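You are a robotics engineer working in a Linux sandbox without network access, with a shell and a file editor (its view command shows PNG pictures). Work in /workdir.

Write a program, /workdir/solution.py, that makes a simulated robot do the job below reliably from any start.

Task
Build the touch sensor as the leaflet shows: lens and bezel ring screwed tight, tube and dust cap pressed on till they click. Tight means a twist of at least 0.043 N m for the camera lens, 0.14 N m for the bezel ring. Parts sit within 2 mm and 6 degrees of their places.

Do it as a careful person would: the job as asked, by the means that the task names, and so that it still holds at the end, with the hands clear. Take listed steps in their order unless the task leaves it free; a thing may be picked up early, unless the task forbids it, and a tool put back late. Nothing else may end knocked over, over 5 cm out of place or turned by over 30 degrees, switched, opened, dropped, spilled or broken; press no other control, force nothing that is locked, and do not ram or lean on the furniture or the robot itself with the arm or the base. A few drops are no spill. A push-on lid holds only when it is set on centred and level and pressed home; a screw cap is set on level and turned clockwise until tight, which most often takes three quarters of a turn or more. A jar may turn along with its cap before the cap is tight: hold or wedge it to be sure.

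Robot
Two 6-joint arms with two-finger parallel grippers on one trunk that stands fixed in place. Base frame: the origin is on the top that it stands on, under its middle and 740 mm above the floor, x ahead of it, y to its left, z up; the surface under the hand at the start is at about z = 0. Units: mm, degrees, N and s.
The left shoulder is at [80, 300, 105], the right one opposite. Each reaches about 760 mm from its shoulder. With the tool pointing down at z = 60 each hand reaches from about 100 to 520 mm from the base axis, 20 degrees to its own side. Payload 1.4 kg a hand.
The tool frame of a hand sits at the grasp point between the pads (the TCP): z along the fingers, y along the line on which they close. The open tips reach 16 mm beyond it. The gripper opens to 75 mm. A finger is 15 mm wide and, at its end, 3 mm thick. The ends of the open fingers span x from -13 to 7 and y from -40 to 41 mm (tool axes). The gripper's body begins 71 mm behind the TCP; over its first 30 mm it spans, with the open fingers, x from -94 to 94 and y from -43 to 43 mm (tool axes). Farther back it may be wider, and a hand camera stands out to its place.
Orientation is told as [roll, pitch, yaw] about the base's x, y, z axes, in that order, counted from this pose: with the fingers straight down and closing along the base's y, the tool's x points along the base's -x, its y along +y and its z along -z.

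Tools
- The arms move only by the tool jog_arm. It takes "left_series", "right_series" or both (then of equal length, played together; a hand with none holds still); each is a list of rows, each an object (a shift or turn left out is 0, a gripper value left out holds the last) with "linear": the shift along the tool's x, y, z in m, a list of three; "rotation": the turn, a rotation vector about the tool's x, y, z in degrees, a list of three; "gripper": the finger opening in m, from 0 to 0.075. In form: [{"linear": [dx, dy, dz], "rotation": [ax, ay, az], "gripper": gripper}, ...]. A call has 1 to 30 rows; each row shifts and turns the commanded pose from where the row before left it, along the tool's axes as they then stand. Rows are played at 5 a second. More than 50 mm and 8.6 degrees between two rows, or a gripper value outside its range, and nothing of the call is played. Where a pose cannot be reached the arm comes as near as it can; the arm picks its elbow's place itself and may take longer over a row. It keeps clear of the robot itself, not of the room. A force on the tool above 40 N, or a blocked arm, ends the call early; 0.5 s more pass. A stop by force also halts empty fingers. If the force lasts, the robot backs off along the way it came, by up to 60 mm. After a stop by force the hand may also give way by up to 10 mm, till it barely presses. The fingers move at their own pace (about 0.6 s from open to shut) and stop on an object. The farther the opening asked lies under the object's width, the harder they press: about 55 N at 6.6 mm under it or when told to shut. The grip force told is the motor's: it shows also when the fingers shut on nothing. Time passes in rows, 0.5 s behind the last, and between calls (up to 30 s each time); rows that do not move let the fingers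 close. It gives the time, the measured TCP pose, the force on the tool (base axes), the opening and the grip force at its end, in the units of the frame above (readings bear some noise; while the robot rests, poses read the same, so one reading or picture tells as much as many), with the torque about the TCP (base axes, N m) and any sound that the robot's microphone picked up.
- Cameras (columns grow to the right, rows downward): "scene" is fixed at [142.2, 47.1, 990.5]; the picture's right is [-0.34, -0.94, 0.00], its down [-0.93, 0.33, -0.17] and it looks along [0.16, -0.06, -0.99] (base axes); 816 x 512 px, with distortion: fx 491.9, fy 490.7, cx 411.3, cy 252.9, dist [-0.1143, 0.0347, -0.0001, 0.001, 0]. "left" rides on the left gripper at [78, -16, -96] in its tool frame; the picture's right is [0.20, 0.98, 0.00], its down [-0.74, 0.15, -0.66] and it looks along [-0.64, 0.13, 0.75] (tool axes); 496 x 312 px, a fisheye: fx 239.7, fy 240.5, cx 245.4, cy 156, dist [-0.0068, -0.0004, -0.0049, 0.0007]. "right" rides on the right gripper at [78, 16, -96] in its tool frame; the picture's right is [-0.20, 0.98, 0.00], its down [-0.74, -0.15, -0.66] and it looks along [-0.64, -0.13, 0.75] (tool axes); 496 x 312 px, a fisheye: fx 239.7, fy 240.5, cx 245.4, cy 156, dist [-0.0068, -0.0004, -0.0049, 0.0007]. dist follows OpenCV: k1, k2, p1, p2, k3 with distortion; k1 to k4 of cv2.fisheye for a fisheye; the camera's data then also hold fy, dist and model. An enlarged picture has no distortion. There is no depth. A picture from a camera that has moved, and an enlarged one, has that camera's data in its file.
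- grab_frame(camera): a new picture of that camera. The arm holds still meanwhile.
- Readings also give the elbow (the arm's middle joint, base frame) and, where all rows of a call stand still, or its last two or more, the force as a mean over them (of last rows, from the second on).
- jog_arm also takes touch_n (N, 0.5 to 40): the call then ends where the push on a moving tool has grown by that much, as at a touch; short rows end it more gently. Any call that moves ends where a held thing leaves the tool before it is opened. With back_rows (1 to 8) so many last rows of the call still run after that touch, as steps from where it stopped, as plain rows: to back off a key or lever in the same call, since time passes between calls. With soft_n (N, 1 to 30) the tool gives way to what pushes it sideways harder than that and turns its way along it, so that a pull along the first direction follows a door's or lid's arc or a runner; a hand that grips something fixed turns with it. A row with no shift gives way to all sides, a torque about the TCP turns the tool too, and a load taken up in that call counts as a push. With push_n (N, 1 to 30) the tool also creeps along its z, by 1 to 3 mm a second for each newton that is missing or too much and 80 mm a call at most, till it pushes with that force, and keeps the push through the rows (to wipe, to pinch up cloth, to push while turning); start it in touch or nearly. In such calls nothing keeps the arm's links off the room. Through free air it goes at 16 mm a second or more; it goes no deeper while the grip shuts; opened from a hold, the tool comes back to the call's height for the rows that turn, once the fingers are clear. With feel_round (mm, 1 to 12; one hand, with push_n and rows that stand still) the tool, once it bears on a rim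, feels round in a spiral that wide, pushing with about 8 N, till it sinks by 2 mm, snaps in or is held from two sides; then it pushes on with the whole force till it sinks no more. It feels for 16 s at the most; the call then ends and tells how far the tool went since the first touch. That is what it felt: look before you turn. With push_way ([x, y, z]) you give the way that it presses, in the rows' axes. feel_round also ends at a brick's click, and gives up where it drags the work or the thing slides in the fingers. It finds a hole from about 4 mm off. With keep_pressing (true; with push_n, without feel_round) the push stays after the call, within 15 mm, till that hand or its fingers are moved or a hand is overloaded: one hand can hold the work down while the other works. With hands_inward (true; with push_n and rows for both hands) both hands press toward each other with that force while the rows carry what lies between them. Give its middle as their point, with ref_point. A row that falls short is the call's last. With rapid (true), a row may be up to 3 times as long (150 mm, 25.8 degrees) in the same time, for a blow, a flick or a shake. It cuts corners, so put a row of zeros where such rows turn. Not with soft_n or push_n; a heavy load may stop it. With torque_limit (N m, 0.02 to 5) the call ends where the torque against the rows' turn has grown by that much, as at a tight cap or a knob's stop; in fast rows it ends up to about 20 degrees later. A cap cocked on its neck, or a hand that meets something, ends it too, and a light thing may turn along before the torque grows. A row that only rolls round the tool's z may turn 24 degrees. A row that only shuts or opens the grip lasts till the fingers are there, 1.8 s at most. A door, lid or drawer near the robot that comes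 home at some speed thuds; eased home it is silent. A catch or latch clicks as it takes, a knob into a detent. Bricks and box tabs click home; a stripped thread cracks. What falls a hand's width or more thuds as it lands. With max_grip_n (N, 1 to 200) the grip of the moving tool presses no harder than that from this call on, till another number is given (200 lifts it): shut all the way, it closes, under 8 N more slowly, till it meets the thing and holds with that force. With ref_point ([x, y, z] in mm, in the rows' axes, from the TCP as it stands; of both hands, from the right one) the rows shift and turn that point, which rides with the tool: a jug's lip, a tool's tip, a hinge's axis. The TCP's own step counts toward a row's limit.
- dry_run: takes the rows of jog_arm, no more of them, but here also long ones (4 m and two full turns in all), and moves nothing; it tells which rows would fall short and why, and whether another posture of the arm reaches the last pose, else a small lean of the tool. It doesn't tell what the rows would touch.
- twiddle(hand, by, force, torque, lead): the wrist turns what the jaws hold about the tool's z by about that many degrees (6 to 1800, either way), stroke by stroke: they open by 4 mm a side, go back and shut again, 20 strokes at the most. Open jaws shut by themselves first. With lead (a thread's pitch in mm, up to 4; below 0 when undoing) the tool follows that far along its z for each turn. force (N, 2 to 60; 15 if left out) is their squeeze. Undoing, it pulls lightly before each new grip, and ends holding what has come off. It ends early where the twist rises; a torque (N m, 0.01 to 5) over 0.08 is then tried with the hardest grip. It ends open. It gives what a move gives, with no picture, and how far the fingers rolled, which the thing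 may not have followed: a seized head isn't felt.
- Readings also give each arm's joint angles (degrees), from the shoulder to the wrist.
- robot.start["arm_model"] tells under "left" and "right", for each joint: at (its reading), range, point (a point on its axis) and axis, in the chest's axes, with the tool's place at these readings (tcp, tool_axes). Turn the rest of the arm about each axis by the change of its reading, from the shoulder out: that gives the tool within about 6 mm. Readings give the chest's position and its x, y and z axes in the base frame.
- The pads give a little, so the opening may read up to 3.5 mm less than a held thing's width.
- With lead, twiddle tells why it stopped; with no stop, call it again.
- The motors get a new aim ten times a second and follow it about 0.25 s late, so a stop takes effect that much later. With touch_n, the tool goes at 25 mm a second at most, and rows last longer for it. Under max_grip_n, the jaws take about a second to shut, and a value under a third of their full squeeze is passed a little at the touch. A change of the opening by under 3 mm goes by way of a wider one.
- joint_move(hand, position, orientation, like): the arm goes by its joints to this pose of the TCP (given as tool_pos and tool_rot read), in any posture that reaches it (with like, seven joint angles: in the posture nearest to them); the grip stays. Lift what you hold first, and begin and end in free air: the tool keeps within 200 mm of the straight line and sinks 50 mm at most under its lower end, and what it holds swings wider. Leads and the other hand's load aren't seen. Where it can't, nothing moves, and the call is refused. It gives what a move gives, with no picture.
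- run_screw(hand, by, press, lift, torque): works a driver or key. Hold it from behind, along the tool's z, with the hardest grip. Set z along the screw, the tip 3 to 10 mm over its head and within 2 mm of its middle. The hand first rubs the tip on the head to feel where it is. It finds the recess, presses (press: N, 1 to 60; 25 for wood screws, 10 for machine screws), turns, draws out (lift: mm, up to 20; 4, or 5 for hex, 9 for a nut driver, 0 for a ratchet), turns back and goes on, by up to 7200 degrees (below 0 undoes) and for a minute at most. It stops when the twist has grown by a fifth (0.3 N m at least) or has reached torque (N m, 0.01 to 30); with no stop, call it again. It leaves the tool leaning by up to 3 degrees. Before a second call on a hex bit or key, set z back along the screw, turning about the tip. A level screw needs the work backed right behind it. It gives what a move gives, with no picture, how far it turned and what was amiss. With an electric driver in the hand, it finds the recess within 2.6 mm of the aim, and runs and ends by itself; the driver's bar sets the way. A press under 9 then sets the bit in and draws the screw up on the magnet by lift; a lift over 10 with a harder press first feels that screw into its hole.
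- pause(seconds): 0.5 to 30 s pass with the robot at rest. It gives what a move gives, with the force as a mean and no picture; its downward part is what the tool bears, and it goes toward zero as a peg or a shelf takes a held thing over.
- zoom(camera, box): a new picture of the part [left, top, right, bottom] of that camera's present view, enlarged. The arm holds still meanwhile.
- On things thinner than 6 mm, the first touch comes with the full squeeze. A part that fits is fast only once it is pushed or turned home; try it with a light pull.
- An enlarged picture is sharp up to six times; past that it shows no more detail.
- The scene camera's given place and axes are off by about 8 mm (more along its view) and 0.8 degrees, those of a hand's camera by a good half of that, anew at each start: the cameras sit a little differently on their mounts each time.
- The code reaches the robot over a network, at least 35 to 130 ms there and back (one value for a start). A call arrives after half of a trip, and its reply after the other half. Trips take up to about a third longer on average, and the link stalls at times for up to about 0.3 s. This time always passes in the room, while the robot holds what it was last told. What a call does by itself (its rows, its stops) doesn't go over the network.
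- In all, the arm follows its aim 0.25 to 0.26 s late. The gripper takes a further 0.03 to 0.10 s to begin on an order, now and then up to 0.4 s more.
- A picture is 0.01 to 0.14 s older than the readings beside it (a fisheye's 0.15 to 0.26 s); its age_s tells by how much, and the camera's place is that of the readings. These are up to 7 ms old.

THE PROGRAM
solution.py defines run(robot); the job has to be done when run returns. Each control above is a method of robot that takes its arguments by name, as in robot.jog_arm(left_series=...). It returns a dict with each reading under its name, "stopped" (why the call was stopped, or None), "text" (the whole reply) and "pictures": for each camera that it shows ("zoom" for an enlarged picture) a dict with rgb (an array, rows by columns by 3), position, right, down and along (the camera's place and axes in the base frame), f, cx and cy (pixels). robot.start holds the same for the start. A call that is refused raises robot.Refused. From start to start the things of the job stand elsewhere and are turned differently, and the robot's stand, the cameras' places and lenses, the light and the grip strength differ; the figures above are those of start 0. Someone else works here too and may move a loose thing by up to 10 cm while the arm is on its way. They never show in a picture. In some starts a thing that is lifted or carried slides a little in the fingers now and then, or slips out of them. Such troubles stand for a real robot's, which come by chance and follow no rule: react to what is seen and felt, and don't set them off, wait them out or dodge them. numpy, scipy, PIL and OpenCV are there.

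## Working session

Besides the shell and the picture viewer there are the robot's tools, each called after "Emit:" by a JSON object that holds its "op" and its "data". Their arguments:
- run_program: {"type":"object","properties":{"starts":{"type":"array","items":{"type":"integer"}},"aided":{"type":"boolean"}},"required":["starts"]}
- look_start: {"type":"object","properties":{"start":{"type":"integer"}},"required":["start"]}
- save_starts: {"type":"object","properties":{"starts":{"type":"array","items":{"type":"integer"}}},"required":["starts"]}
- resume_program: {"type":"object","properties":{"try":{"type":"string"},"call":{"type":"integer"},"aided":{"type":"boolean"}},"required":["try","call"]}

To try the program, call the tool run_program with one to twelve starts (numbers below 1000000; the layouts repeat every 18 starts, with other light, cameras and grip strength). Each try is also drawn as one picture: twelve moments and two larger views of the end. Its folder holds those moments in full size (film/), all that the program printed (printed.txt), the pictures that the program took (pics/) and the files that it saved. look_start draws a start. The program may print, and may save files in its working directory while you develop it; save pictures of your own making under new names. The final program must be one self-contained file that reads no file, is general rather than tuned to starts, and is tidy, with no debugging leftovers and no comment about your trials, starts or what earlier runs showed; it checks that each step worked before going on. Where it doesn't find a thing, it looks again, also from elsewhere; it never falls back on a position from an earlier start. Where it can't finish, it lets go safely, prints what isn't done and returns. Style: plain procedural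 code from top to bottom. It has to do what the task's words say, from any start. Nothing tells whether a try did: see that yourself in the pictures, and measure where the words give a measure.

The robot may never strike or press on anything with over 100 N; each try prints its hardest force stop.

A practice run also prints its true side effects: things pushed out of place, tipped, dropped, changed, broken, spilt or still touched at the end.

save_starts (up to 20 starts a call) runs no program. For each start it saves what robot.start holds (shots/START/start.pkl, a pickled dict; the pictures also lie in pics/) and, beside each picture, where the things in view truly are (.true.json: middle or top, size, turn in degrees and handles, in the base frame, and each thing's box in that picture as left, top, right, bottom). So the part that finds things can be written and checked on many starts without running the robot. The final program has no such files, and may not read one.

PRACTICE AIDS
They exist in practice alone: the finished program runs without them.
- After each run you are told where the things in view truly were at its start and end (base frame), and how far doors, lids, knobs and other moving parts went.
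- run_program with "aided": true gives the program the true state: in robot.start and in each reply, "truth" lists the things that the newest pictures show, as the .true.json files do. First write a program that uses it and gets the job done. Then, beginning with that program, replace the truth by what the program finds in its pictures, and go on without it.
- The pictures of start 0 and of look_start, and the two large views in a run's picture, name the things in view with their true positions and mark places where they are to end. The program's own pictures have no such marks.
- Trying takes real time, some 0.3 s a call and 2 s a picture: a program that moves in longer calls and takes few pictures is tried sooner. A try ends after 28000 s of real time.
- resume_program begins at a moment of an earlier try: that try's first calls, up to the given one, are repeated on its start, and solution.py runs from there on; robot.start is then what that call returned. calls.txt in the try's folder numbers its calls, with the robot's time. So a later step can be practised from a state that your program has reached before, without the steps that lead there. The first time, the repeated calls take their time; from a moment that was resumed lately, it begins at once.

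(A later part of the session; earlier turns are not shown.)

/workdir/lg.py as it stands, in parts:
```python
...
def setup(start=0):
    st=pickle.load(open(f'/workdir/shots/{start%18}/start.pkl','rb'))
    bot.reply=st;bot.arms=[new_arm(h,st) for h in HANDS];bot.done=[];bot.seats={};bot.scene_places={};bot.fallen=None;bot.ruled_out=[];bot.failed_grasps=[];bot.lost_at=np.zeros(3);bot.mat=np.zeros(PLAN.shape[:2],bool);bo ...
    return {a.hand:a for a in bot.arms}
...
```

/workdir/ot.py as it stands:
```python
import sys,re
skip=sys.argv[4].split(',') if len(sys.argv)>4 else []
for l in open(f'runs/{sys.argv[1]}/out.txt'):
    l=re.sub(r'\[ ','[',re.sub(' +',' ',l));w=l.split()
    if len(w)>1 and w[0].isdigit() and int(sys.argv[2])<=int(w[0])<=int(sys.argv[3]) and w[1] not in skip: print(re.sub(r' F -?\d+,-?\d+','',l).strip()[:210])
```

```bash
cd /workdir; python ot.py 027_start2005 420 900 candidate,sunk,NOTE | cut -c1-230 | head -70; grep -n "bezel\|shift" runs/027_start2005/out.txt | head -30 | cut -c1-200
```

```text
421 turn -49.45 0.01 18.30 [-1.8 -1.9 1. 1.1 -1.2 -0.5] [1.9, -2.8, 1.8] | rel 1.0,0.0 z32 y-21 t1 y178
422 turn -68.70 0.06 18.30 [-1.6 -1.7 1.2 0.6 -1.4 -0.4] [0.7, -2.0, 0.8] | rel 1.0,0.0 z32 y-40 t1 y178
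423 turn -87.89 0.00 18.30 [-1.9 -1.4 0.9 0. -1.2 -0.4] [-0.2, -0.4, 1.3] | rel 1.0,0.0 z32 y-59 t1 y178
435 recognise foot 12 [0.2 -0.3 0.2 -0. 0.3 0. ] 0.59 #49 | rel 0.0,0.0 z32 y-60 t0 y178
435 mark foot [1.5 0. ] | rel 0.0,0.0 z32 y-60 t0 y178
438 settled 3 [-0.4 -0.2 -0.3 -0.2 0.1 0.1] | rel 0.0,0.0 z32 y-60 t0 y178
442 turn 85.52 0.03 18.50 [0.6 -0.3 0.3 0.2 0.2 0.1] [-0.6, 0.6, -0.6] | rel 0.0,0.0 z32 y-78 t1 y178
443 turn 66.15 0.06 18.50 [0.8 -1. 0.4 0.5 0.5 0. ] [-1.4, 0.8, -0.4] | rel 0.0,0.0 z32 y-98 t1 y178
445 turn 46.78 0.05 18.50 [0.6 -1.9 0.4 1.1 0.7 -0.1] [-1.3, 1.3, 1.1] | rel 0.0,0.0 z32 y-117 t2 y178
446 turn 27.56 -0.01 18.50 [0.3 -2.7 0.4 1.4 0.7 -0.3] [-1.5, 2.1, -0.1] | rel 0.0,0.0 z31 y-137 t2 y178
448 turn 8.28 0.02 18.50 [-0.2 -3.6 0.6 1.6 0.4 -0.5] [-1.1, 1.4, 1.8] | rel 0.0,0.0 z31 y-156 t2 y178
449 turn -10.92 0.01 18.50 [-0.5 -3.8 0.9 1.9 0. -0.5] [0.3, -1.4, 1.8] | rel -0.0,1.0 z31 y-175 t2 y178
450 turn -30.16 0.03 18.50 [-1.2 -3.9 1. 1.9 -0.2 -0.7] [1.5, -1.1, 1.7] | rel -0.0,1.0 z31 y165 t2 y178
452 turn -49.67 0.05 18.50 [-1.7 -3.6 1. 1.9 -0.3 -0.7] [0.3, -1.7, 1.6] | rel 0.0,0.0 z31 y146 t2 y178
453 turn -69.00 0.01 18.50 [-2.3 -3.3 1.1 1.9 -0.6 -0.8] [1.9, -0.7, 0.3] | rel 1.0,0.0 z31 y126 t2 y178
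455 turn -89.04 0.06 18.50 [-2.7 -2.6 1.1 1.6 -0.9 -0.7] [0.4, -1.6, 1.5] | rel 1.0,0.0 z31 y106 t1 y178
466 recognise foot 12 [-0.3 0.1 -0. 0. 0.3 -0.1] 0.59 #50 | rel 0.0,0.0 z31 y106 t0 y178
466 mark foot [1.5 0. ] | rel 0.0,0.0 z31 y106 t0 y178
471 settled 4 [-0.9 -0. -0.9 -0.1 -0.1 -0.1] | rel 0.0,0.0 z31 y106 t0 y178
474 turn 85.54 0.07 18.70 [0.9 -0.6 0.7 0.5 0.7 0.1] [0.0, 1.9, 0.7] | rel 0.0,0.0 z31 y88 t1 y178
476 turn 66.39 0.08 18.70 [0.6 -1.6 0.9 1. 0.9 -0.1] [-1.3, 0.9, 0.0] | rel 0.0,0.0 z31 y68 t2 y178
477 turn 46.94 0.00 18.70 [0.4 -1.9 0.7 1.6 0.9 -0.1] [-1.6, 1.0, 0.2] | rel 0.0,0.0 z31 y49 t2 y178
479 turn 27.51 0.01 18.70 [-0. -2.5 0.7 1.8 0.5 -0.3] [-1.0, 2.2, -0.8] | rel 0.0,0.0 z31 y29 t2 y178
480 turn 8.44 0.06 18.70 [-0.6 -3.4 0.8 1.9 -0. -0.5] [-2.3, 1.0, 0.2] | rel 0.0,0.0 z31 y10 t2 y178
481 turn -10.32 0.12 18.40 [-1. -3.7 1.2 1.9 -0.4 -0.6] [1.4, -2.1, 1.7] | rel 1.0,0.0 z31 y-7 t2 y178
482 turn -16.19 0.22 18.40 [-0.5 -4.5 1.5 2. -0.5 -0.6] [0.6, -1.5, 0.8] | rel 1.0,0.0 z31 y-7 t2 y178
486 ===== tube | 8,-99 z0 y69 t0 y178
486 foot spot [231.8 94. ] 1 [204. 48.] 3.36 115.88 | 8,-99 z0 y69 t0 y178
488 grasp tube left cost 13.95 twist 75.00 lean -12 margin 7 0 rows 20 | 8,-99 z0 y69 t0 y178
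502 recognise tube 14 [0.8 5.7 5.3 -0.1 0.3 -0. ] 0.65 #51 | 8,-99 z0 y69 t0 y178
505 MOVED sensor tube [8.0, -99.0, 24.0] [-51.0, -103.0, 24.0] 0 | 8,-99 z0 y69 t0 y178
505 recognise tube 8 [3.6 -5.1 1.7 0.1 0.1 -0. ] 0.09 #52 | -51,-103 z0 y65 t0 y178
505 PRINT tube: the tube is no longer where it was seen | -51,-103 z0 y65 t0 y178
509 foot spot [231.8 94. ] 1 [204. 48.] 3.36 115.88 | -51,-103 z0 y65 t0 y178
509 grasp tube left cost 10.17 twist 60.00 lean 0 margin 7 0 rows 5 | -51,-103 z0 y65 t0 y178
515 recognise tube 14 [-20. -5.9 4.1 -0.2 -0.1 -0. ] 0.11 #53 | -51,-103 z0 y65 t0 y178
515 recognise tube 14 [12.4 -4.4 -6.4 -0.8 0.3 0. ] 0.18 #54 | -51,-103 z0 y65 t0 y178
515 recognise tube 14 [1.1 3.4 5. -0.6 0.1 -0. ] 0.63 #55 | -51,-103 z0 y65 t0 y178
515 grasp tube left cost 29.56 twist 45.00 lean 0 margin 7 0 rows 7 | -51,-103 z0 y65 t0 y178
526 recognise tube 14 [-1. -0.3 0.2 -0.8 0. 0.1] 0.62 #56 | -51,-103 z0 y65 t0 y178
530 recognise tube 8 [-0.2 1. -0.4 0.1 -0.1 -0. ] 0.63 #57 | -51,-103 z0 y65 t0 y178
532 recognise tube 5 [-0.6 -0.4 0.3 0.2 0.2 0. ] 0.62 #58 | -51,-103 z0 y65 t0 y178
536 settled 4 [0.2 -0.7 1. -0.1 -0.1 -0.1] | -51,-103 z0 y65 t0 y178
538 closed tube 47.60 | -51,-103 z0 y65 t0 y178
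539 held tube [0.3 -0.3 0. -0.1 0.1 0. ] 0.65 #59 | -51,-102 z16 y65 t0 y178
539 PRINT tube: the left hand cannot put the tube on | -51,-104 z19 y65 t0 y178
539 set aside tube [120. -16.] 1.26 | -51,-104 z19 y65 t0 y178
539 set aside tube [112. 40.] 1.42 | -52,-106 z23 y65 t1 y178
539 set aside tube [172. -16.] 1.57 | -52,-106 z24 y65 t1 y178
539 set aside tube [224. -28.] 1.88 | -52,-107 z26 y65 t1 y178
539 set aside tube [80. 80.] 2.66 | -52,-106 z27 y65 t1 y178
539 PRINT tube: the tube cannot be put down | -52,-106 z27 y65 t1 y178
539 set aside tube [120. -16.] 1.26 | -52,-106 z27 y65 t1 y178
539 PRINT overtime | -52,-106 z27 y65 t1 y178
539 errors left [-0.1 0.3 0.3 -2.2 0.2 0.4 0.4 0.2 0.1 0.4 -0.2 -0.1 1.3 0.1 -5.5 -0.1 -0.3] | -52,-106 z27 y65 t1 y178
539 errors right [-0.1 -0.1 0.3 0.3 -1. -0.1 0.7 -0. 0.4 -0. 0. -0. 0. 0.1 4.5 -12.2 -0.2] | -52,-106 z27 y65 t1 y178
539 END real 2701.00 cpu 113.79 | -52,-106 z27 y65 t1 y178
1:0 scene shift [16. 52.] 274.84  
28:24 scene bezel [ 212. -280.] 0.01 False  
29:24 scene bezel [ 250. -298.] 0.00 False  
30:24 scene bezel [126. 104.] 0.00 False  
31:24 scene bezel [ 82. 112.] 0.00 False  
34:38 scene bezel [-46. 256.] 0.10 False  
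35:38 scene bezel [-34. 212.] 0.08 False  
36:38 scene bezel [-72. 220.] 0.05 False  
37:38 scene bezel [ -8. 242.] 0.03 False  
38:48 candidate bezel [-220. -680.] 0.00  
39:48 candidate bezel [-220. -680.] 0.00  
40:48 candidate bezel [-220. -680.] 0.00  
41:48 candidate bezel [-220. -680.] 0.00  
42:48 candidate bezel [-220. -680.] 0.00  
43:54 candidate bezel [118. 116.] 0.05  
44:54 candidate bezel [ 78. 122.] 0.05  
45:54 candidate bezel [92. 86.] 0.03  
46:54 candidate bezel [ 82. 182.] 0.00  
47:54 candidate bezel [110. 210.] 0.00  
48:60 candidate bezel [618. 448.] 0.11  
49:60 candidate bezel [580. 438.] 0.09  
50:60 candidate bezel [590. 476.] 0.06  
51:60 candidate bezel [544. 452.] 0.05  
52:60 candidate bezel [550. 412.] 0.03  
53:65 candidate bezel [558. 398.] 0.15  
54:65 candidate bezel [590. 420.] 0.15  
55:65 candidate bezel [618. 392.] 0.14  
56:65 candidate bezel [586. 370.] 0.09  
57:65 candidate bezel [522. 384.] 0.08  
58:71 candidate bezel [-14. 208.] 0.67  
```

```bash
cd /workdir; python ot.py 027_start2018 360 470 scene,candidate,sunk,mark | cut -c1-210 | head -40; sed -n 58,70p runs/027_start2005/out.txt | cut -c1-200; grep -c . runs/027_start2005/out.txt; grep "^539" runs/027_start2005/out.txt | cut -c1-250 | sed 's/|.*//' | sort | uniq -c | sort -rn | head -20
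```

```text
360 turn 85.91 0.05 18.50 [-1.7 -1.3 2.3 -0.2 0.2 -0.1] [-0.6, -1.1, -0.4] | rel 0.7,0.7 z34 y-77 t2 y133
361 turn 66.66 0.03 18.50 [-1.8 -0.9 3.6 -0.2 0.3 0. ] [-1.7, -2.3, -1.8] | rel 0.7,0.7 z35 y-96 t2 y133
362 turn 47.28 0.01 18.50 [-2. -0.5 5.1 0. 0.2 0.1] [-1.9, -1.1, -0.3] | rel 0.7,0.7 z36 y-116 t2 y133
364 turn 27.92 0.03 18.50 [-1.6 -0.3 6.7 0. 0.1 0.1] [-2.0, -1.5, -1.5] | rel 0.7,0.7 z38 y-135 t2 y133
365 turn 7.70 0.02 18.50 [-3.6 -1.5 8.1 -0.1 0.5 0.2] [-2.4, -1.8, -0.9] | rel 0.6,3.6 z40 y-155 t2 y133
367 turn -11.90 -0.02 18.50 [-4.5 -1.8 9. -0. 0.7 0.3] [1.5, 1.2, 1.5] | rel 1.9,5.0 z40 y-175 t2 y133
368 turn -31.58 0.02 18.50 [-5. -2.7 9.1 0.2 0.9 0.2] [2.1, 2.5, -0.3] | rel 1.9,6.4 z40 y165 t2 y133
369 turn -50.81 0.02 18.50 [-5.7 -3.8 9.7 0.1 0.8 0.1] [2.6, 2.3, -0.3] | rel 1.8,7.8 z41 y146 t2 y133
371 MOVED camera lens [272.0, -76.0, 51.0] [285.0, -81.0, 39.0] 48 | rel 2.6,7.2 z41 y145 t2 y133
379 recognise foot 12 [-0.9 0.8 -0.3 -0.1 0.1 0.3] 0.42 #45 | rel -9.9,1.1 z24 y138 t48 y133
384 settled 4 [1. 1.2 0.3 0.4 -0.6 0.2] | rel -9.9,1.1 z24 y138 t48 y133
386 PRINT lens: the fingers missed the lens | rel -11.8,-6.8 z24 y106 t51 y133
398 recognise foot 14 [1.3 -1.5 -0.6 -0. 0.2 -0.6] 0.46 #46 | rel -11.8,-6.8 z24 y106 t51 y133
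405 recognise foot 12 [-0.2 -0.1 0.3 0.1 0.1 0. ] 0.40 #47 | rel -11.8,-6.8 z24 y106 t51 y133
411 recognise foot 12 [-0.6 0.4 -0.4 0. 0.4 0.5] 0.47 #48 | rel -11.8,-6.8 z24 y106 t51 y133
417 recognise foot 12 [-0.1 1.5 1. -0.3 0.1 0.1] 0.43 #49 | rel -11.8,-6.8 z24 y106 t51 y133
417 errors [-0. 0.2 0.8 -0.2 0.8 -0.5 1.5 0.1 -1. -0.1 -0.6 -0.1 0.4 -0. 5.2 1.7 0.5] | rel -11.8,-6.8 z24 y106 t51 y133
420 recognise foot 12 [-0.6 -0.2 -0.6 -0. 0. -0.2] 0.40 #50 | rel -11.8,-6.8 z24 y106 t51 y133
422 settled 2 [-0.4 -0.3 0.1 -0.1 -0.2 0. ] | rel -11.8,-6.8 z24 y106 t51 y133
425 MOVED camera board [288.0, -69.0, 31.0] [350.0, -38.0, 11.0] 92 | rel -11.8,-6.8 z24 y106 t51 y133
425 MOVED camera lens [292.0, -77.0, 39.0] [352.0, -50.0, 11.0] 91 | rel -11.8,-6.8 z24 y106 t51 y133
425 PRINT lens: the fingers missed the lens | 352,-50 z0 y138 t91 y133
437 recognise foot 14 [1.2 -1.3 0. 0.1 0.2 -0.5] 0.46 #51 | 353,-49 z-1 y-177 t91 y133
444 recognise foot 12 [0.1 0.3 -0.1 0. 0.1 -0.1] 0.40 #52 | 353,-49 z-1 y-177 t91 y133
450 recognise foot 12 [-1. 0.4 -0.1 0.1 0.3 0.6] 0.46 #53 | 353,-49 z-1 y-177 t91 y133
456 recognise foot 12 [0.5 -0.2 1.4 0.5 0.4 -0.1] 0.44 #54 | 353,-49 z-1 y-177 t91 y133
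456 errors [-0. 0.1 0.9 -0.2 0.9 -0.3 1.5 -0.2 -1.1 -0.1 -0.5 -0. 0.4 -0.1 5.1 2. 0.5] | 353,-49 z-1 y-177 t91 y133
459 recognise foot 12 [-0.2 0.1 -1.3 -0.2 0. -0.3] 0.42 #55 | 353,-49 z-1 y-177 t91 y133
462 settled 2 [0.3 0.5 1. -0.1 -0.4 0. ] | 353,-49 z-1 y-177 t91 y133
465 PRINT lens: the fingers missed the lens | 353,-49 z-1 y-177 t91 y133
71 candidate bezel [-14. 208.] 0.67  
71 recognise bezel 14 [-8.3 -3.7 15.3  1.1  0.2 -0. ] 0.24 #10 
71 candidate bezel [ 18. 186.] 0.19  
71 recognise bezel 14 [-5.   6.   6.1 -0.4  0.2 -0. ] 0.15 #11 
71 candidate bezel [-54. 208.] 0.19  
71 recognise bezel 14 [22.  -0.4  4.5  1.   1.7  0. ] 0.35 #12 
71 candidate bezel [-22. 170.] 0.18  
71 recognise bezel 14 [-3.9 -4.1 16.8 -0.3  1.2 -0. ] 0.14 #13 
71 candidate bezel [  8. 240.] 0.17  
71 recognise bezel 14 [-11.3  -4.2   1.1   0.3  -0.3   0. ] 0.17 #14 
84 candidate bezel [618. 500.] 0.15  
84 candidate bezel [618. 540.] 0.15  
84 candidate bezel [586. 478.] 0.07  
2312
     37 539 NOTE dry_run ["left hand would fall short: row 5, 6, 7, 8, 9, 10, 11, 12, 13, 14, 15, 16, 17, 18, 19, 20, 21, 22, 23, 24, 25, 26, 27, 28, 29 (row 5: the arm would meet the robot's body;"]  
     37 539 NOTE dry_run ["left hand would fall short: row 5, 6, 7, 8, 9, 10, 11, 12, 13, 14, 15, 16, 17, 18, 19, 20, 21, 22, 23, 24, 25, 26, 27, 28 (row 5: the arm would meet the robot's body; sho"]  
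     29 539 NOTE dry_run ["left hand would fall short: row 6, 7, 8, 9, 10, 11, 12, 13, 14, 15, 16, 17, 18, 19, 20, 21, 22, 23, 24, 25, 26, 27, 28 (row 6: the arm would meet the robot's body; short "]  
     29 539 NOTE dry_run ["left hand would fall short: row 5, 6, 7, 8, 9, 10, 11, 12, 13, 14, 15, 16, 17, 18, 19, 20, 21, 22, 23, 24, 25, 26, 27 (row 5: the arm would meet the robot's body; short b"]  
     27 539 NOTE dry_run ["left hand would fall short: row 6, 7, 8, 9, 10, 11, 12, 13, 14, 15, 16, 17, 18, 19, 20, 21, 22 (row 6: the arm would meet the robot's body; short by 32.0 mm and 2.0 degre"]  
     26 539 NOTE dry_run ["left hand would fall short: row 1 (row 1: the arm would meet the robot's body; short by 175.0 mm and 4.0 degrees; another posture of the arm reaches the last pose)"]  
     26 539 NOTE dry_run ["left hand would fall short: row 1 (row 1: the arm would meet the robot's body; short by 166.0 mm and 56.0 degrees; another posture of the arm reaches the last pose)"]  
     26 539 NOTE dry_run ["left hand would fall short: row 1 (row 1: the arm would meet the robot's body; short by 164.0 mm and 43.0 degrees; another posture of the arm reaches the last pose)"]  
     26 539 NOTE dry_run ["left hand would fall short: row 1 (row 1: the arm would meet the robot's body; short by 161.0 mm and 29.0 degrees; another posture of the arm reaches the last pose)"]  
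     26 539 NOTE dry_run ["left hand would fall short: row 1 (row 1: the arm would meet the robot's body; short by 157.0 mm and 16.0 degrees; another posture of the arm reaches the last pose)"]  
     26 539 NOTE dry_run ["left hand would fall short: row 1 (row 1: the arm would meet the robot's body; short by 152.0 mm and 4.0 degrees; another posture of the arm reaches the last pose)"]  
     26 539 NOTE dry_run ["left hand would fall short: row 1 (row 1: the arm would meet the robot's body; short by 146.0 mm and 8.0 degrees; another posture of the arm reaches the last pose)"]  
     25 539 NOTE dry_run ["left hand would fall short: row 5, 6, 7, 8, 9, 10, 11, 12, 13, 14, 15, 16, 17, 18, 19, 20, 21, 22, 23 (row 5: the arm would meet the robot's body; short by 14.0 mm and 1."]  
     23 539 NOTE dry_run ["left hand would fall short: row 6, 7, 8, 9, 10, 11, 12, 13, 14, 15, 16, 17, 18, 19, 20, 21, 22, 23, 24, 25, 26, 27, 28, 29 (row 6: the arm would meet the robot's body; sh"]  
     23 539 NOTE dry_run ["left hand would fall short: row 4, 5, 6, 7, 8, 9, 10, 11, 12, 13, 14, 15, 16, 17, 18, 19, 20, 21, 22, 23, 24, 25, 26 (row 4: the arm would meet the robot's body; short by"]  
     22 539 NOTE dry_run ["left hand would fall short: row 6, 7, 8, 9, 10, 11, 12, 13, 14, 15, 16, 17, 18, 19, 20, 21, 22, 23, 24, 25 (row 6: the arm would meet the robot's body; short by 24.0 mm a"]  
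     21 539 NOTE dry_run ["left hand would fall short: row 5, 6, 7, 8, 9, 10, 11, 12, 13, 14, 15, 16, 17, 18, 19, 20, 21, 22, 23, 24, 25, 26 (row 5: the arm would meet the robot's body; short by 8."]  
     21 539 NOTE dry_run ["left hand would fall short: row 5, 6, 7, 8, 9, 10, 11, 12, 13, 14, 15, 16, 17, 18, 19, 20 (row 5: the arm would meet the robot's body; short by 19.0 mm and 3.0 degrees; a"]  
     20 539 NOTE dry_run ["left hand would fall short: row 5, 6, 7, 8, 9, 10, 11, 12, 13, 14, 15, 16, 17, 18, 19, 20, 21 (row 5: the arm would meet the robot's body; short by 43.0 mm and 4.0 degree"]  
     18 539 NOTE dry_run ["left hand would fall short: row 6, 7, 8, 9, 10, 11, 12, 13, 14, 15, 16, 17, 18, 19, 20, 21, 22, 23, 24, 25, 26, 27, 28, 29, 30 (row 6: the arm would meet the robot's body"]  
```

```bash
cd /workdir; cat src/b_arm.py; cat src/d_shapes.py
```

```text
# ---------------------------------------------------------------- arms

DOWN = np.diag([-1.0, 1.0, -1.0])
JOINTS = [0, 1, 3, 4, 5, 6]
STIFFNESS = np.radians([80, 80, 80, 10, 10, 10])        # N m a degree
FRICTION = np.array([0.28, 0.95, 0.75, 0.52, 0.48, 0.55])   # degrees by which a sliding joint trails
SAG = np.array([0, -0.15, -0.15, 0, 0, 0])
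FOOT_WEIGHT = 7


def ask(control, **arguments):
    reply = getattr(bot.robot, control)(**arguments)
    if 'left_tool_pos' in reply:
        bot.reply = reply
    bot.sounds += str(reply.get('heard', ''))
    return reply


def clock():
    """Seconds spent so far, in which thinking counts extra."""
    return bot.reply['t'] + 2 * time.process_time()


def new_arm(hand, start):
    told, chest = start['arm_model'][hand], np.array(start['chest position'])
    axes = np.array(told['axis'])[JOINTS]
    arm = SimpleNamespace(hand=hand, side=1 if hand == 'left' else -1,
                          at=np.array(told['at'])[JOINTS], limits=np.array(told['range'])[JOINTS],
                          points=np.array(told['point'])[JOINTS] + chest,
                          axes=axes / np.linalg.norm(axes, axis=1)[:, None],
                          tool=frame(told['tcp'] + chest, squared_up(told['tool_axes'])),
                          errors=np.zeros(17), sightings=[], anchors=[], friction=np.array([FRICTION, FRICTION]),
                          parked=False, holding=None, held=None, width=0)
    arm.base = arm.points[0]
    arm.aim = joints(arm)
    arm.mount = inverse(read_pose(arm)) @ camera_pose(start['pictures'][hand])
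    return arm


def camera_pose(picture):
    return frame(picture['position'], squared_up([picture['right'], picture['down'], picture['along']]))


def read_pose(arm):
    roll, pitch, yaw = bot.reply[arm.hand + '_tool_rot']
    axes = turn([0, 0, yaw]) @ turn([0, pitch, 0]) @ turn([roll, 0, 0]) @ DOWN
    return frame(bot.reply[arm.hand + '_tool_pos'], axes)


def chain(arm, q):
    """Tool pose as the motors tell it, and its change with each joint (mm and degrees a degree)."""
    axes, shift = np.eye(3), np.zeros(3)
    spins, hubs = np.zeros((6, 3)), np.zeros((6, 3))
    for j in range(6):
        spins[j], hubs[j] = axes @ arm.axes[j], axes @ arm.points[j] + shift
        axes = axes @ turn(arm.axes[j] * (q[j] - arm.at[j]))
        shift = hubs[j] - axes @ arm.points[j]
    pose = frame(shift, axes) @ arm.tool
    return pose, np.vstack([np.radians(np.cross(spins, pose[:3, 3] - hubs)).T, spins.T])


def bending(q):
    """How far the shoulder and the elbow give under the arm's weight, by the unit of their two errors."""
    upper, fore = np.sin(np.radians(q[1])), np.sin(np.radians(q[1] + q[2]))
    return np.array([[0, upper + fore - 1.3, 0, 0, 0, 0], [0, 0, fore - 0.9, 0, 0, 0]]).T


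def true_chain(arm, q):
    """As chain, but with the errors of this arm that the pictures have brought out."""
    pose, rates = chain(arm, q + arm.errors[:6] + bending(q) @ arm.errors[12:14])
    tool = pose @ frame(arm.errors[6:9], turn(arm.errors[9:12]))
    return frame(arm.errors[14:]) @ tool, rates_at(rates, tool[:3, 3] - pose[:3, 3])


def rates_at(rates, lever):
    return np.vstack([rates[:3] + np.radians(np.cross(rates[3:].T, lever)).T, rates[3:]])


def solve(arm, goal, q=None, model=true_chain):
    """Joint angles for a tool pose, or None where there are none."""
    if q is None:
        azimuth = heading(goal[:3, 3] - arm.base)
        twist = wrap(heading(goal[:3, 1]) - 90 - azimuth)
        q = [azimuth * arm.axes[0, 2], 25, 80, 75, 90, twist * np.sign(arm.axes[5, 2])]
    q, weight = np.array(q, float), np.array([1, 1, 1, 3, 3, 3])
    for _ in range(40):
        pose, rates = model(arm, q)
        miss, rates = gap_between(pose, goal) * weight, rates * weight[:, None]
        if np.abs(miss).max() < 2e-3:
            return q
        step = np.linalg.solve(rates.T @ rates + 1e-3 * np.eye(6), rates.T @ miss)
        q += step * min(1, 20 / np.abs(step).max())
    return None


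def allowed(arm, q, margin=3.6):
    return q is not None and np.all(q > arm.limits[:, 0] + margin) and np.all(q < arm.limits[:, 1] - margin)


def joints(arm):
    rough = np.array(bot.reply[arm.hand + '_joint angles'])[JOINTS]
    fine = solve(arm, read_pose(arm), rough, chain)
    return rough if fine is None else fine


def tool_pose(arm):
    return true_chain(arm, joints(arm))[0]


def grip_width(arm):
    return bot.reply[arm.hand + '_grip_width']


def row_between(arm, start, end):
    step = inverse(chain(arm, start)[0]) @ chain(arm, end)[0]
    return {'linear': (step[:3, 3] / 1000).tolist(), 'rotation': turn_vector(step[:3, :3]).tolist()}


def size_of(row):
    """How many rows of the greatest length a row amounts to."""
    return max(np.linalg.norm(row['linear']) / 0.045, np.linalg.norm(row['rotation']) / 8.2)


def fell_short(reply):
    return any('out of reach' in key or 'fall short' in key for key in reply)


def rehearse(arm, path):
    """What would keep the arm from going through these joint angles, in the robot's words; empty where nothing."""
    stations = [arm.aim] + list(path[::-(len(path) // 30 + 1)][::-1])
    rows = [row_between(arm, start, end) for start, end in zip(stations, stations[1:])]
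    try:
        reply = ask('dry_run', **{arm.hand + '_series': rows})
    except bot.robot.Refused as refusal:
        return f'refused: {refusal}'
    return reply['text'] if fell_short(reply) else ''


def follow(arm, path, rest=0):
    """Leads the motors' aim through joint angles, and then rests for some rows."""
    stations = [arm.aim]
    for q in list(path) + [path[-1]] * rest:
        parts = int(size_of(row_between(arm, stations[-1], q))) + 1
        stations += list(np.linspace(stations[-1], q, parts + 1)[1:])
    leg = stations[:31]
    rows = [row_between(arm, start, end) for start, end in zip(leg, leg[1:])]
    reply = ask('jog_arm', **{arm.hand + '_series': rows})
    arm.aim = joints(arm) if reply['stopped'] or fell_short(reply) else leg[-1]
    if arm.holding and not grips(arm, arm.width):
        raise Trouble(f'the {arm.holding} has slipped out')
    if reply['stopped']:
        raise Trouble(reply['stopped'])
    if fell_short(reply):
        regain_step(arm)
        if np.linalg.norm(row_between(arm, arm.aim, leg[-1])['linear']) > 0.025:
            raise Trouble('a move fell short')
    if stations[31:]:
        follow(arm, stations[31:])


def grips(arm, width):
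    return abs(grip_width(arm) - width) < 5


def regain_step(arm):
    """Sets the motors' aim to a known pose again, as it drifts from the sum of the rows."""
    if arm.holding == 'foot':
        return
    hand, q = arm.hand, joints(arm)
    try:
        ask('joint_move', hand=hand, position=bot.reply[hand + '_tool_pos'],
            orientation=bot.reply[hand + '_tool_rot'], like=bot.reply[hand + '_joint angles'])
        arm.aim = q
    except bot.robot.Refused:
        pass


def set_fingers(arm, opening, squeeze=None):
    limit = {} if squeeze is None else {'max_grip_n': squeeze}
    ask('jog_arm', **{arm.hand + '_series': [{'gripper': opening / 1000}]}, **limit)


def bearing(arm, q, force=0):
    """The motors' aim that holds the arm at these joint angles, with the fingertips pressing down by force."""
    force -= FOOT_WEIGHT * (arm.holding == 'foot')
    return q + SAG - np.degrees(chain(arm, q)[1][2] * force) / 1000 / STIFFNESS


def with_lead(arm, path, force=0):
    """The path with each joint's aim so far ahead as its friction will make it trail."""
    led, way, last = [], np.zeros(6), joints(arm)
    for q in path:
        way = np.clip(way + (q - last) / 0.15, -1, 1)
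        led.append(bearing(arm, q, force) + way * FRICTION)
        last = q
    return led


def eased(count):
    return (1 - np.cos(np.pi * np.arange(1, count + 1) / count)) / 2


def postures(arm, poses):
    """Joint angles for each tool pose. Where one is too far or high, the fingers lean outward as little as needed."""
    path, lean = [], 0
    for pose in poses:
        outward = path[-1][0] * arm.axes[0, 2] if path else heading(pose[:3, 3] - arm.base)
        for lean in range(max(0, lean - 4), 61, 2):
            swing = turn(-lean * along(outward + 90))
            q = solve(arm, frame(pose[:3, 3], swing @ pose[:3, :3]), path[-1] if path else None)
            if allowed(arm, q):
                break
        else:
            raise Trouble('a pose is out of reach')
        path.append(q)
    return path


def glide(arm, goal, pace=20, rest=2):
    """Moves the tool along a straight line, by about pace mm a row."""
    here = tool_pose(arm)
    step = gap_between(here, goal)
    count = int(1.5 * max(np.linalg.norm(step[:3]) / pace, np.linalg.norm(step[3:]) / 7.5)) + 1
    follow(arm, with_lead(arm, postures(arm, [nudged(here, step * share) for share in eased(count)])), rest)


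def raised(pose, rise):
    return frame((0, 0, rise)) @ pose


def relax(arm, rows=1):
    """Aims the motors where the arm is, so that it neither presses nor creeps."""
    follow(arm, np.linspace(arm.aim, bearing(arm, joints(arm)), rows + 1)[1:])


def settle(arm, goal, tip, sideways, vertical, angular, tries):
    """Works the joints against their friction till a point of the tool is where the goal pose has it."""
    tip, slack = frame(tip), np.array([sideways, sideways, vertical, angular, angular, angular])
    arm.friction = (arm.friction + FRICTION) / 2
    for _ in range(tries):
        q = joints(arm)
        pose, rates = true_chain(arm, q)
        miss = gap_between(pose @ tip, goal @ tip) / slack
        if max(np.hypot(*miss[:2]), np.abs(miss[2:]).max()) < 1:
            break
        rates = rates_at(rates, pose[:3, :3] @ tip[:3, 3]) / slack[:, None]
        step = np.linalg.solve(rates.T @ rates + np.eye(6), rates.T @ miss)
        way, sides = np.clip(step / 0.08, -1, 1), (np.int_(step > 0), np.arange(6))
        follow(arm, [q + step + SAG + way * arm.friction[sides]])
        shortfall = (q + step - joints(arm)) * way * (np.abs(way) == 1)
        arm.friction[sides] = np.clip(arm.friction[sides] + np.clip(0.6 * shortfall, -0.1, 0.15), 0.1, 1.8)
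    relax(arm)
    trace('settled', _, gap_between(tool_pose(arm) @ tip, goal @ tip))


def in_reach(arm, *poses):
    return all(allowed(arm, solve(arm, pose), 4) for pose in poses)


def attainable(arm, pose):
    """Whether the arm can hold the tool in this pose without meeting its limits or the robot."""
    return in_reach(arm, pose) and 'no clear posture' not in rehearse(arm, [solve(arm, pose)])

# ---------------------------------------------------------------- the parts

def polygon(corners, z):
    return [((*corners[i - 1], z), (*corners[i], z)) for i in range(len(corners))]


def rectangle(half_x, half_y, z, x=0, y=0):
    return polygon([(x + half_x * a, y + half_y * b) for a, b in ((1, 1), (-1, 1), (-1, -1), (1, -1))], z)


def lathe(rings, walls, tubes):
    return dict(rings=[(*ring, 0) for ring in rings], walls=[(*wall, 0) for wall in walls],
                tubes=[(*tube, 0) for tube in tubes])


def finger_edges(opening, eye):
    lines = []
    for side in (1, -1):
        edges = [((5, 3.08, 14), (5.09, 7.53, -11.5)), ((5.31, 9.44, -16.5), (5.23, 16.18, -32.5)),
                 ((5, 0, 15.5), (5, 2.2, 16.05))]
        if side * eye[1] < opening / 2 - 2:
            edges += [((5, 0, 15.5), (-3.9, 0, 15.9)), ((-8.75, -0.29, 12.5), (-31.42, 0.73, -12.5))]
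        lines += list((np.array(edges) + (0, opening / 2, 0)) * (1, side, 1))
    return dict(lines=lines)


SHAPES = {
    'foot': dict(
        lines=rectangle(51.74, 41.7, 11.47) + rectangle(51.88, 41.7, 1.2),
        rings=[(21.35, 12, 0), (21.1, 16.6, 0), (20.19, 17.8, 0), (3.64, 12, 36.18), (4, 17.8, 13.04),
               (4, 17.8, -13.04), (4, 21.6, 13.04), (4, 21.6, -13.04), (1.48, 30, 13.04), (0.81, 30, -13.04)],
        walls=[(2.55, 23, 27.5, 13.04), (1.87, 23, 27.5, -13.04), (4, 18.5, 21.5, 13.04), (4, 18.5, 21.5, -13.04)],
        boxes=[(51.74, 41.7, 1.2, 11.47)],
        tubes=[(0, 21.1, 2, 16.6, 0), (0, 20.19, 2, 17.8, 0), (0, 4, 2, 21.6, 13.04), (0, 4, 2, 21.6, -13.04),
               (0, 2.55, 2, 28.5, 13.04), (0, 1.87, 2, 28.5, -13.04)]),
    'board': dict(
        lines=[line for z in (0, 2.15) for line in polygon(
            [(x * s, y * s) for s in (1, -1) for x, y in ((18.25, -6), (18.25, 6), (15.55, 10), (-15.55, 10))], z)]
        + rectangle(7.3, 7.94, 15.5) + rectangle(7.4, 7.85, 2.15)
        + [((x, y, 8), (x, y, 15)) for x in (7.3, -7.3) for y in (7.94, -7.94)]
        + rectangle(3.05, 2.3, 3.14, 12.06, -6.93) + rectangle(2.76, 1.77, 3, -12.27, 6.74),
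        rings=[(2.95, 2.15, 13.09), (2.24, 2.15, -13.09), (2.95, 0, 13.09), (2.24, 0, -13.09), (5.34, 14.42, 0)],
        boxes=[(18.25, 6, 0, 2.15), (15.55, 10, 0, 2.15), (7.3, 7.85, 0, 14.1)], tubes=[(6.6, 7.3, 0, 15.5, 0)]),
    'lens': lathe([(10.03, 7.7), (10.03, 18.57), (7.02, 20), (5.96, 20), (4.8, 0.5)],
                  [(10.03, 8.5, 18), (5.04, 1.5, 7)], [(0, 10.03, 7.7, 18.57), (0, 7, 8, 20), (0, 5.04, 0.5, 8)]),
    'tube': lathe([(24.4, 0.6), (23.5, 48), (22.2, 48), (24.3, 47.15), (21.25, 47), (21.25, 0.6)],
                  [(24.4, 1, 36), (24.77, 39, 45)], [(22.2, 23.5, 0, 48), (21.25, 24.3, 0.6, 47)]),
    'ring': lathe([(24.47, 13.75), (24.47, 5.3), (19.17, 13.75), (13.98, 8.75), (13.98, 0.55), (20.5, 0.55)],
                  [(24.47, 6, 13)],
                  [(19.17, 24.47, 5.3, 13.75), (18.4, 20, 5, 12.5), (13.98, 19.8, 0.55, 8.75), (15, 21, 1.2, 8.4)]),
    'disc': lathe([(17.92, 13.1), (17.92, 1.05)], [(17.92, 2, 12)], [(0, 17.92, 1.05, 13.1)]),
    'dome': lathe([(21.39, 0.15), (21.39, 8.72), (20.5, 10), (15.96, 10), (19.2, 0.15)], [(21.39, 1, 8)],
                  [(19.2, 21.39, 0.15, 8.72), (0, 20.5, 5, 10), (0, 15.8, 5, 14), (0, 13.5, 5, 17), (0, 10, 5, 19.5)]),
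    'bezel': lathe([(28.47, 0.33), (28.47, 25.35), (24.94, 32.86), (23.87, 34), (16.82, 34), (25.4, 0.33)],
                   [(28.47, 1, 22), (24.94, 27, 32)],
                   [(24.9, 28.47, 0.33, 25.35), (22, 24.94, 20, 32.86), (16.82, 23.87, 31, 34)]),
    'cap': lathe([(27.92, 0.23), (27.92, 19.34), (26.48, 21), (25.2, 0.23), (25.2, 18.5)], [(27.92, 1, 19)],
                 [(25.2, 27.92, 0.23, 19.34), (0, 26.48, 18.5, 21)]),
}
# Fine rings, (radius, z), that tell which way up a fallen part lies.
DETAILS = dict(lens=[(3.7, 0.4), (5.1, 7.6)], tube=[(24.6, 40.8), (24.6, 42.3), (24.6, 43.8)], dome=[(19.2, 5)])
ORDER = ['board', 'lens', 'tube', 'ring', 'disc', 'dome', 'bezel', 'cap']
# Height of a part's underside over the foot's: where it first meets the build, and where it belongs.
ENTRY = dict(board=30, lens=38, tube=18, ring=60, disc=69, dome=78, bezel=69, cap=86.5)
SEAT = dict(board=22, lens=30.8, tube=12, ring=55, disc=64, dome=71.9, bezel=52.6, cap=78.5)
# A screwed part first drops onto its thread, at this height.
THREADS = dict(lens=34.3, bezel=57)
SNAPS = ('tube', 'cap')
HEIGHT = dict(foot=30, board=16, lens=20, tube=48, ring=14, disc=14, dome=22, bezel=34, cap=21)
RADIUS = dict(foot=67, board=20, lens=10, tube=24.5, ring=24.5, disc=18, dome=21.5, bezel=28.5, cap=28)
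# Where the fingers take a thing: its width there, and the height of the fingertips over its underside.
WIDTH = dict(foot=43, board=15.5, lens=20, tube=49, ring=49, disc=36, dome=43, bezel=57, cap=56)
TIPS = dict(foot=12.5, board=6.5, lens=10.5, tube=26, ring=7, disc=7.5, dome=3, bezel=11, cap=7)
# The yellow marks, which belong on the same side.
MARKS = dict(foot=(36.2, 0, 12), board=(12.1, -6.9, 3.2))


def lifted(shape, rise):
    lifts = dict(rings=(0, rise, 0), walls=(0, rise, rise, 0), tubes=(0, 0, rise, rise, 0),
                 boxes=(0, 0, rise, rise), lines=(0, 0, rise))
    return {kind: [np.add(item, lifts[kind]) for item in items] for kind, items in shape.items()}


def stack_shape(seats):
    """The foot with some parts on it, each at its height."""
    shape = {kind: list(items) for kind, items in SHAPES['foot'].items()}
    for name, height in seats.items():
        for kind, items in lifted(SHAPES[name], height).items():
            shape[kind] += items
    return shape


def shape_of(name):
    return stack_shape(bot.seats) if name == 'foot' else SHAPES[name]


def height_of(name):
    return max([HEIGHT[name]] + [seat + HEIGHT[part] for part, seat in bot.seats.items() if name == 'foot'])


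def hull(name):
    """Points all round a thing."""
    shape = shape_of(name)
    rims = [outer * along(angle) + (x, 0, z)
            for _, outer, *ends, x in shape['tubes'] for z in ends for angle in range(0, 360, 30)]
    corners = [(x * a, y * b, z) for x, y, *ends in shape.get('boxes', ()) for z in ends
               for a in (1, -1) for b in (1, -1)]
    return np.array(rims + corners + [(0, 0, 0), (0, 0, height_of(name))])


def middle_of(name, pose):
    return carry(pose, (0, 0, height_of(name) / 2))


def lying_poses(name, spot, tilt):
    """The poses in which a thing may have come to rest on a spot, with this tilt."""
    poses, points = [], hull(name)
    rolls = range(0, 180, 15 if tilt % 180 == 0 else 90) if name == 'board' else (0,)
    for yaw in range(0, 360, 20) if tilt % 180 else (0,):
        for roll in rolls:
            pose = upright(spot, yaw) @ frame(axes=turn([0, tilt, 0]) @ turn([0, 0, roll]))
            base = np.r_[middle_of(name, pose)[:2], carry(pose, points)[:, 2].min()]
            poses.append(frame(spot - base) @ pose)
    return poses
```

```bash
cd /workdir; ls runs/027_start2005/film runs/027_start2005 | head -40; grep "NOTE" runs/027_start2005/out.txt | awk '$1>=486 && $1<539' | cut -c1-230 | head -40; python -c "
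from lg import *
A=setup(2005)
for a in A.values(): print(a.limits.T,a.points,a.axes)"
```

```text
runs/027_start2005:
calls.txt
film
film.png
log.pkl
out.txt
pics
printed.txt
solution.py
views.pkl

runs/027_start2005/film:
00_0s.png
01_38s.png
02_59s.png
03_101s.png
04_147s.png
05_186s.png
06_261s.png
07_328s.png
08_463s.png
09_632s.png
10_701s.png
11_802s.png
488 NOTE dry_run ["left hand would fall short: row 1 (row 1: the arm would meet the robot's body; short by 90.0 mm and 9.0 degrees; another posture of the arm reaches the last pose)"]  | 8,-99 z0 y69 t0 F 228,92 y178
488 NOTE dry_run ["left hand would fall short: row 13, 14, 15, 16, 17, 19, 20 (row 13: the arm would meet the robot's body; short by 19.0 mm and 1.0 degrees; another posture of the arm reac"]  | 8,-99 z0 y69 t0 F 228,92 y178
488 NOTE dry_run ["left hand would fall short: row 1 (row 1: the arm would meet the robot's body; short by 91.0 mm and 9.0 degrees; another posture of the arm reaches the last pose)"]  | 8,-99 z0 y69 t0 F 228,92 y178
488 NOTE dry_run ["left hand would fall short: row 15, 16, 17, 18, 19, 20, 21 (row 15: the arm would meet the robot's body; short by 56.0 mm and 0.0 degrees; another posture of the arm reac"]  | 8,-99 z0 y69 t0 F 228,92 y178
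488 NOTE dry_run ["left hand would fall short: row 1 (row 1: the arm would meet the robot's body; short by 91.0 mm and 9.0 degrees; another posture of the arm reaches the last pose)"]  | 8,-99 z0 y69 t0 F 228,92 y178
488 NOTE dry_run ["left hand would fall short: row 9, 10, 11, 14, 15, 16, 17, 18, 19, 20, 21 (row 9: the arm would meet the robot's body; short by 13.0 mm and 3.0 degrees; another posture o"]  | 8,-99 z0 y69 t0 F 228,92 y178
488 NOTE dry_run ["left hand would fall short: row 1 (row 1: the arm would meet the robot's body; short by 91.0 mm and 9.0 degrees; another posture of the arm reaches the last pose)"]  | 8,-99 z0 y69 t0 F 228,92 y178
488 NOTE dry_run ["left hand would fall short: row 15, 16, 17, 18, 19, 20, 21 (row 15: the arm would meet the robot's body; short by 56.0 mm and 0.0 degrees; another posture of the arm reac"]  | 8,-99 z0 y69 t0 F 228,92 y178
488 NOTE dry_run ["left hand would fall short: row 1 (row 1: the arm would meet the robot's body; short by 91.0 mm and 9.0 degrees; another posture of the arm reaches the last pose)"]  | 8,-99 z0 y69 t0 F 228,92 y178
488 NOTE dry_run ["left hand would fall short: row 13, 14, 17, 18, 19, 20, 21, 22, 23, 24, 25, 26, 27, 28, 29, 30 (row 13: the arm would meet the robot's body; short by 9.0 mm and 2.0 degre"]  | 8,-99 z0 y69 t0 F 228,92 y178
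488 NOTE dry_run ["left hand would fall short: row 1 (row 1: the arm would meet the robot's body; short by 91.0 mm and 9.0 degrees; another posture of the arm reaches the last pose)"]  | 8,-99 z0 y69 t0 F 228,92 y178
488 NOTE dry_run ["left hand would fall short: row 21, 22, 23, 24, 25, 26, 27, 28 (row 21: the arm would meet the robot's body; short by 49.0 mm and 0.0 degrees; another posture of the arm "]  | 8,-99 z0 y69 t0 F 228,92 y178
488 NOTE dry_run ["left hand would fall short: row 1 (row 1: the arm would meet the robot's body; short by 91.0 mm and 9.0 degrees; another posture of the arm reaches the last pose)"]  | 8,-99 z0 y69 t0 F 228,92 y178
488 NOTE dry_run ["left hand would fall short: row 13, 14, 15, 16, 17, 18, 19, 20, 21, 22, 23, 24, 25 (row 13: the arm would meet the robot's body; short by 3.0 mm and 26.0 degrees; another"]  | 8,-99 z0 y69 t0 F 228,92 y178
488 NOTE dry_run ["left hand would fall short: row 1 (row 1: the arm would meet the robot's body; short by 91.0 mm and 9.0 degrees; another posture of the arm reaches the last pose)"]  | 8,-99 z0 y69 t0 F 228,92 y178
488 NOTE dry_run ["left hand would fall short: row 16, 17, 18, 19, 20, 21, 22, 23 (row 16: the arm would meet the robot's body; short by 23.0 mm and 0.0 degrees; another posture of the arm "]  | 8,-99 z0 y69 t0 F 228,92 y178
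488 NOTE dry_run ["left hand would fall short: row 1 (row 1: the arm would meet the robot's body; short by 91.0 mm and 9.0 degrees; another posture of the arm reaches the last pose)"]  | 8,-99 z0 y69 t0 F 228,92 y178
488 NOTE dry_run ["left hand would fall short: row 16, 17, 18, 19, 20, 21, 22, 23 (row 16: the arm would meet the robot's body; short by 24.0 mm and 0.0 degrees; another posture of the arm "]  | 8,-99 z0 y69 t0 F 228,92 y178
488 NOTE dry_run ["left hand would fall short: row 1 (row 1: the arm would meet the robot's body; short by 91.0 mm and 9.0 degrees; another posture of the arm reaches the last pose)"]  | 8,-99 z0 y69 t0 F 228,92 y178
488 NOTE dry_run ["left hand would fall short: row 16, 17, 18, 19, 20, 21, 22, 23 (row 16: the arm would meet the robot's body; short by 23.0 mm and 0.0 degrees; another posture of the arm "]  | 8,-99 z0 y69 t0 F 228,92 y178
488 NOTE dry_run ["left hand would fall short: row 1 (row 1: the arm would meet the robot's body; short by 91.0 mm and 9.0 degrees; another posture of the arm reaches the last pose)"]  | 8,-99 z0 y69 t0 F 228,92 y178
488 NOTE dry_run ["left hand would fall short: row 16, 17, 18, 19, 20, 21 (row 16: the arm would meet the robot's body; short by 42.0 mm and 0.0 degrees; another posture of the arm reaches "]  | 8,-99 z0 y69 t0 F 228,92 y178
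488 NOTE dry_run ["left hand would fall short: row 1 (row 1: the arm would meet the robot's body; short by 91.0 mm and 9.0 degrees; another posture of the arm reaches the last pose)"]  | 8,-99 z0 y69 t0 F 228,92 y178
488 NOTE dry_run ["left hand would fall short: row 15, 16, 17, 18, 19, 20 (row 15: the arm would meet the robot's body; short by 37.0 mm and 0.0 degrees; another posture of the arm reaches "]  | 8,-99 z0 y69 t0 F 228,92 y178
488 NOTE dry_run ["left hand would fall short: row 1 (row 1: the arm would meet the robot's body; short by 91.0 mm and 9.0 degrees; another posture of the arm reaches the last pose)"]  | 8,-99 z0 y69 t0 F 228,92 y178
488 NOTE dry_run ["left hand would fall short: row 20, 21, 22, 23, 24, 25, 26 (row 20: the arm would meet the robot's body; short by 6.0 mm and 0.0 degrees; another posture of the arm reach"]  | 8,-99 z0 y69 t0 F 228,92 y178
488 NOTE dry_run ["left hand would fall short: row 1 (row 1: the arm would meet the robot's body; short by 91.0 mm and 9.0 degrees; another posture of the arm reaches the last pose)"]  | 8,-99 z0 y69 t0 F 228,92 y178
488 NOTE dry_run ["left hand would fall short: row 1 (row 1: the arm would meet the robot's body; short by 98.0 mm and 16.0 degrees; another posture of the arm reaches the last pose)"]  | 8,-99 z0 y69 t0 F 228,92 y178
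488 NOTE dry_run ["left hand would fall short: row 14, 15, 16, 17, 18, 19, 21, 22 (row 14: the arm would meet the robot's body; short by 14.0 mm and 1.0 degrees; another posture of the arm "]  | 8,-99 z0 y69 t0 F 228,92 y178
488 NOTE dry_run ["left hand would fall short: row 1 (row 1: the arm would meet the robot's body; short by 97.0 mm and 16.0 degrees; another posture of the arm reaches the last pose)"]  | 8,-99 z0 y69 t0 F 228,92 y178
488 NOTE dry_run ["left hand would fall short: row 16, 17, 18, 19, 20, 21, 22, 23 (row 16: the arm would meet the robot's body; short by 16.0 mm and 0.0 degrees; another posture of the arm "]  | 8,-99 z0 y69 t0 F 228,92 y178
488 NOTE dry_run ["left hand would fall short: row 1 (row 1: the arm would meet the robot's body; short by 97.0 mm and 16.0 degrees; another posture of the arm reaches the last pose)"]  | 8,-99 z0 y69 t0 F 228,92 y178
488 NOTE dry_run ["left hand would fall short: row 10, 11, 16, 17, 18, 19, 20, 21, 22, 23 (row 10: the arm would meet the robot's body; short by 19.0 mm and 4.0 degrees; another posture of "]  | 8,-99 z0 y69 t0 F 228,92 y178
488 NOTE dry_run ["left hand would fall short: row 1 (row 1: the arm would meet the robot's body; short by 97.0 mm and 16.0 degrees; another posture of the arm reaches the last pose)"]  | 8,-99 z0 y69 t0 F 228,92 y178
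488 NOTE dry_run ["left hand would fall short: row 16, 17, 18, 19, 20, 21, 22, 23 (row 16: the arm would meet the robot's body; short by 16.0 mm and 0.0 degrees; another posture of the arm "]  | 8,-99 z0 y69 t0 F 228,92 y178
488 NOTE dry_run ["left hand would fall short: row 1 (row 1: the arm would meet the robot's body; short by 97.0 mm and 16.0 degrees; another posture of the arm reaches the last pose)"]  | 8,-99 z0 y69 t0 F 228,92 y178
488 NOTE dry_run ["left hand would fall short: row 9, 10, 12, 13, 14, 15, 16, 17, 18, 19, 20, 21 (row 9: the arm would meet the robot's body; short by 7.0 mm and 1.0 degrees; another postur"]  | 8,-99 z0 y69 t0 F 228,92 y178
488 NOTE dry_run ["left hand would fall short: row 1 (row 1: the arm would meet the robot's body; short by 97.0 mm and 16.0 degrees; another posture of the arm reaches the last pose)"]  | 8,-99 z0 y69 t0 F 228,92 y178
488 NOTE dry_run ["left hand would fall short: row 20, 21, 22, 23, 24, 25, 26, 27 (row 20: the arm would meet the robot's body; short by 40.0 mm and 0.0 degrees; another posture of the arm "]  | 8,-99 z0 y69 t0 F 228,92 y178
488 NOTE dry_run ["left hand would fall short: row 1 (row 1: the arm would meet the robot's body; short by 97.0 mm and 16.0 degrees; another posture of the arm reaches the last pose)"]  | 8,-99 z0 y69 t0 F 228,92 y178
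[[-148.  -88.    2.  -88.    2. -118.]
 [ 173.  118.  175.   88.  178.  118.]] [[ 60.1 299.9  64. ]
 [ 80.1 299.7 104.9]
 [190.5 298.5 344.7]
 [442.4 295.9 357.9]
 [481.5 295.5 283.8]
 [441.9 295.5 248.7]] [[ 0.    0.   -1.  ]
 [ 0.01  1.    0.  ]
 [ 0.01  1.    0.  ]
 [ 0.01  1.    0.  ]
 [ 1.   -0.01 -0.  ]
 [ 0.    0.01  1.  ]]
[[-148.  -88.    2.  -88.    2. -118.]
 [ 173.  118.  175.   88.  178.  118.]] [[  60.1 -300.1   64. ]
 [  80.1 -299.9  104.9]
 [ 192.5 -298.7  343.8]
 [ 443.8 -296.2  365.3]
 [ 482.6 -295.9  290.9]
 [ 442.8 -295.9  256. ]] [[ 0.    0.    1.  ]
 [-0.01  1.    0.  ]
 [-0.01  1.    0.  ]
 [-0.01  1.    0.  ]
 [-1.   -0.01  0.01]
 [-0.01  0.01 -1.  ]]
```

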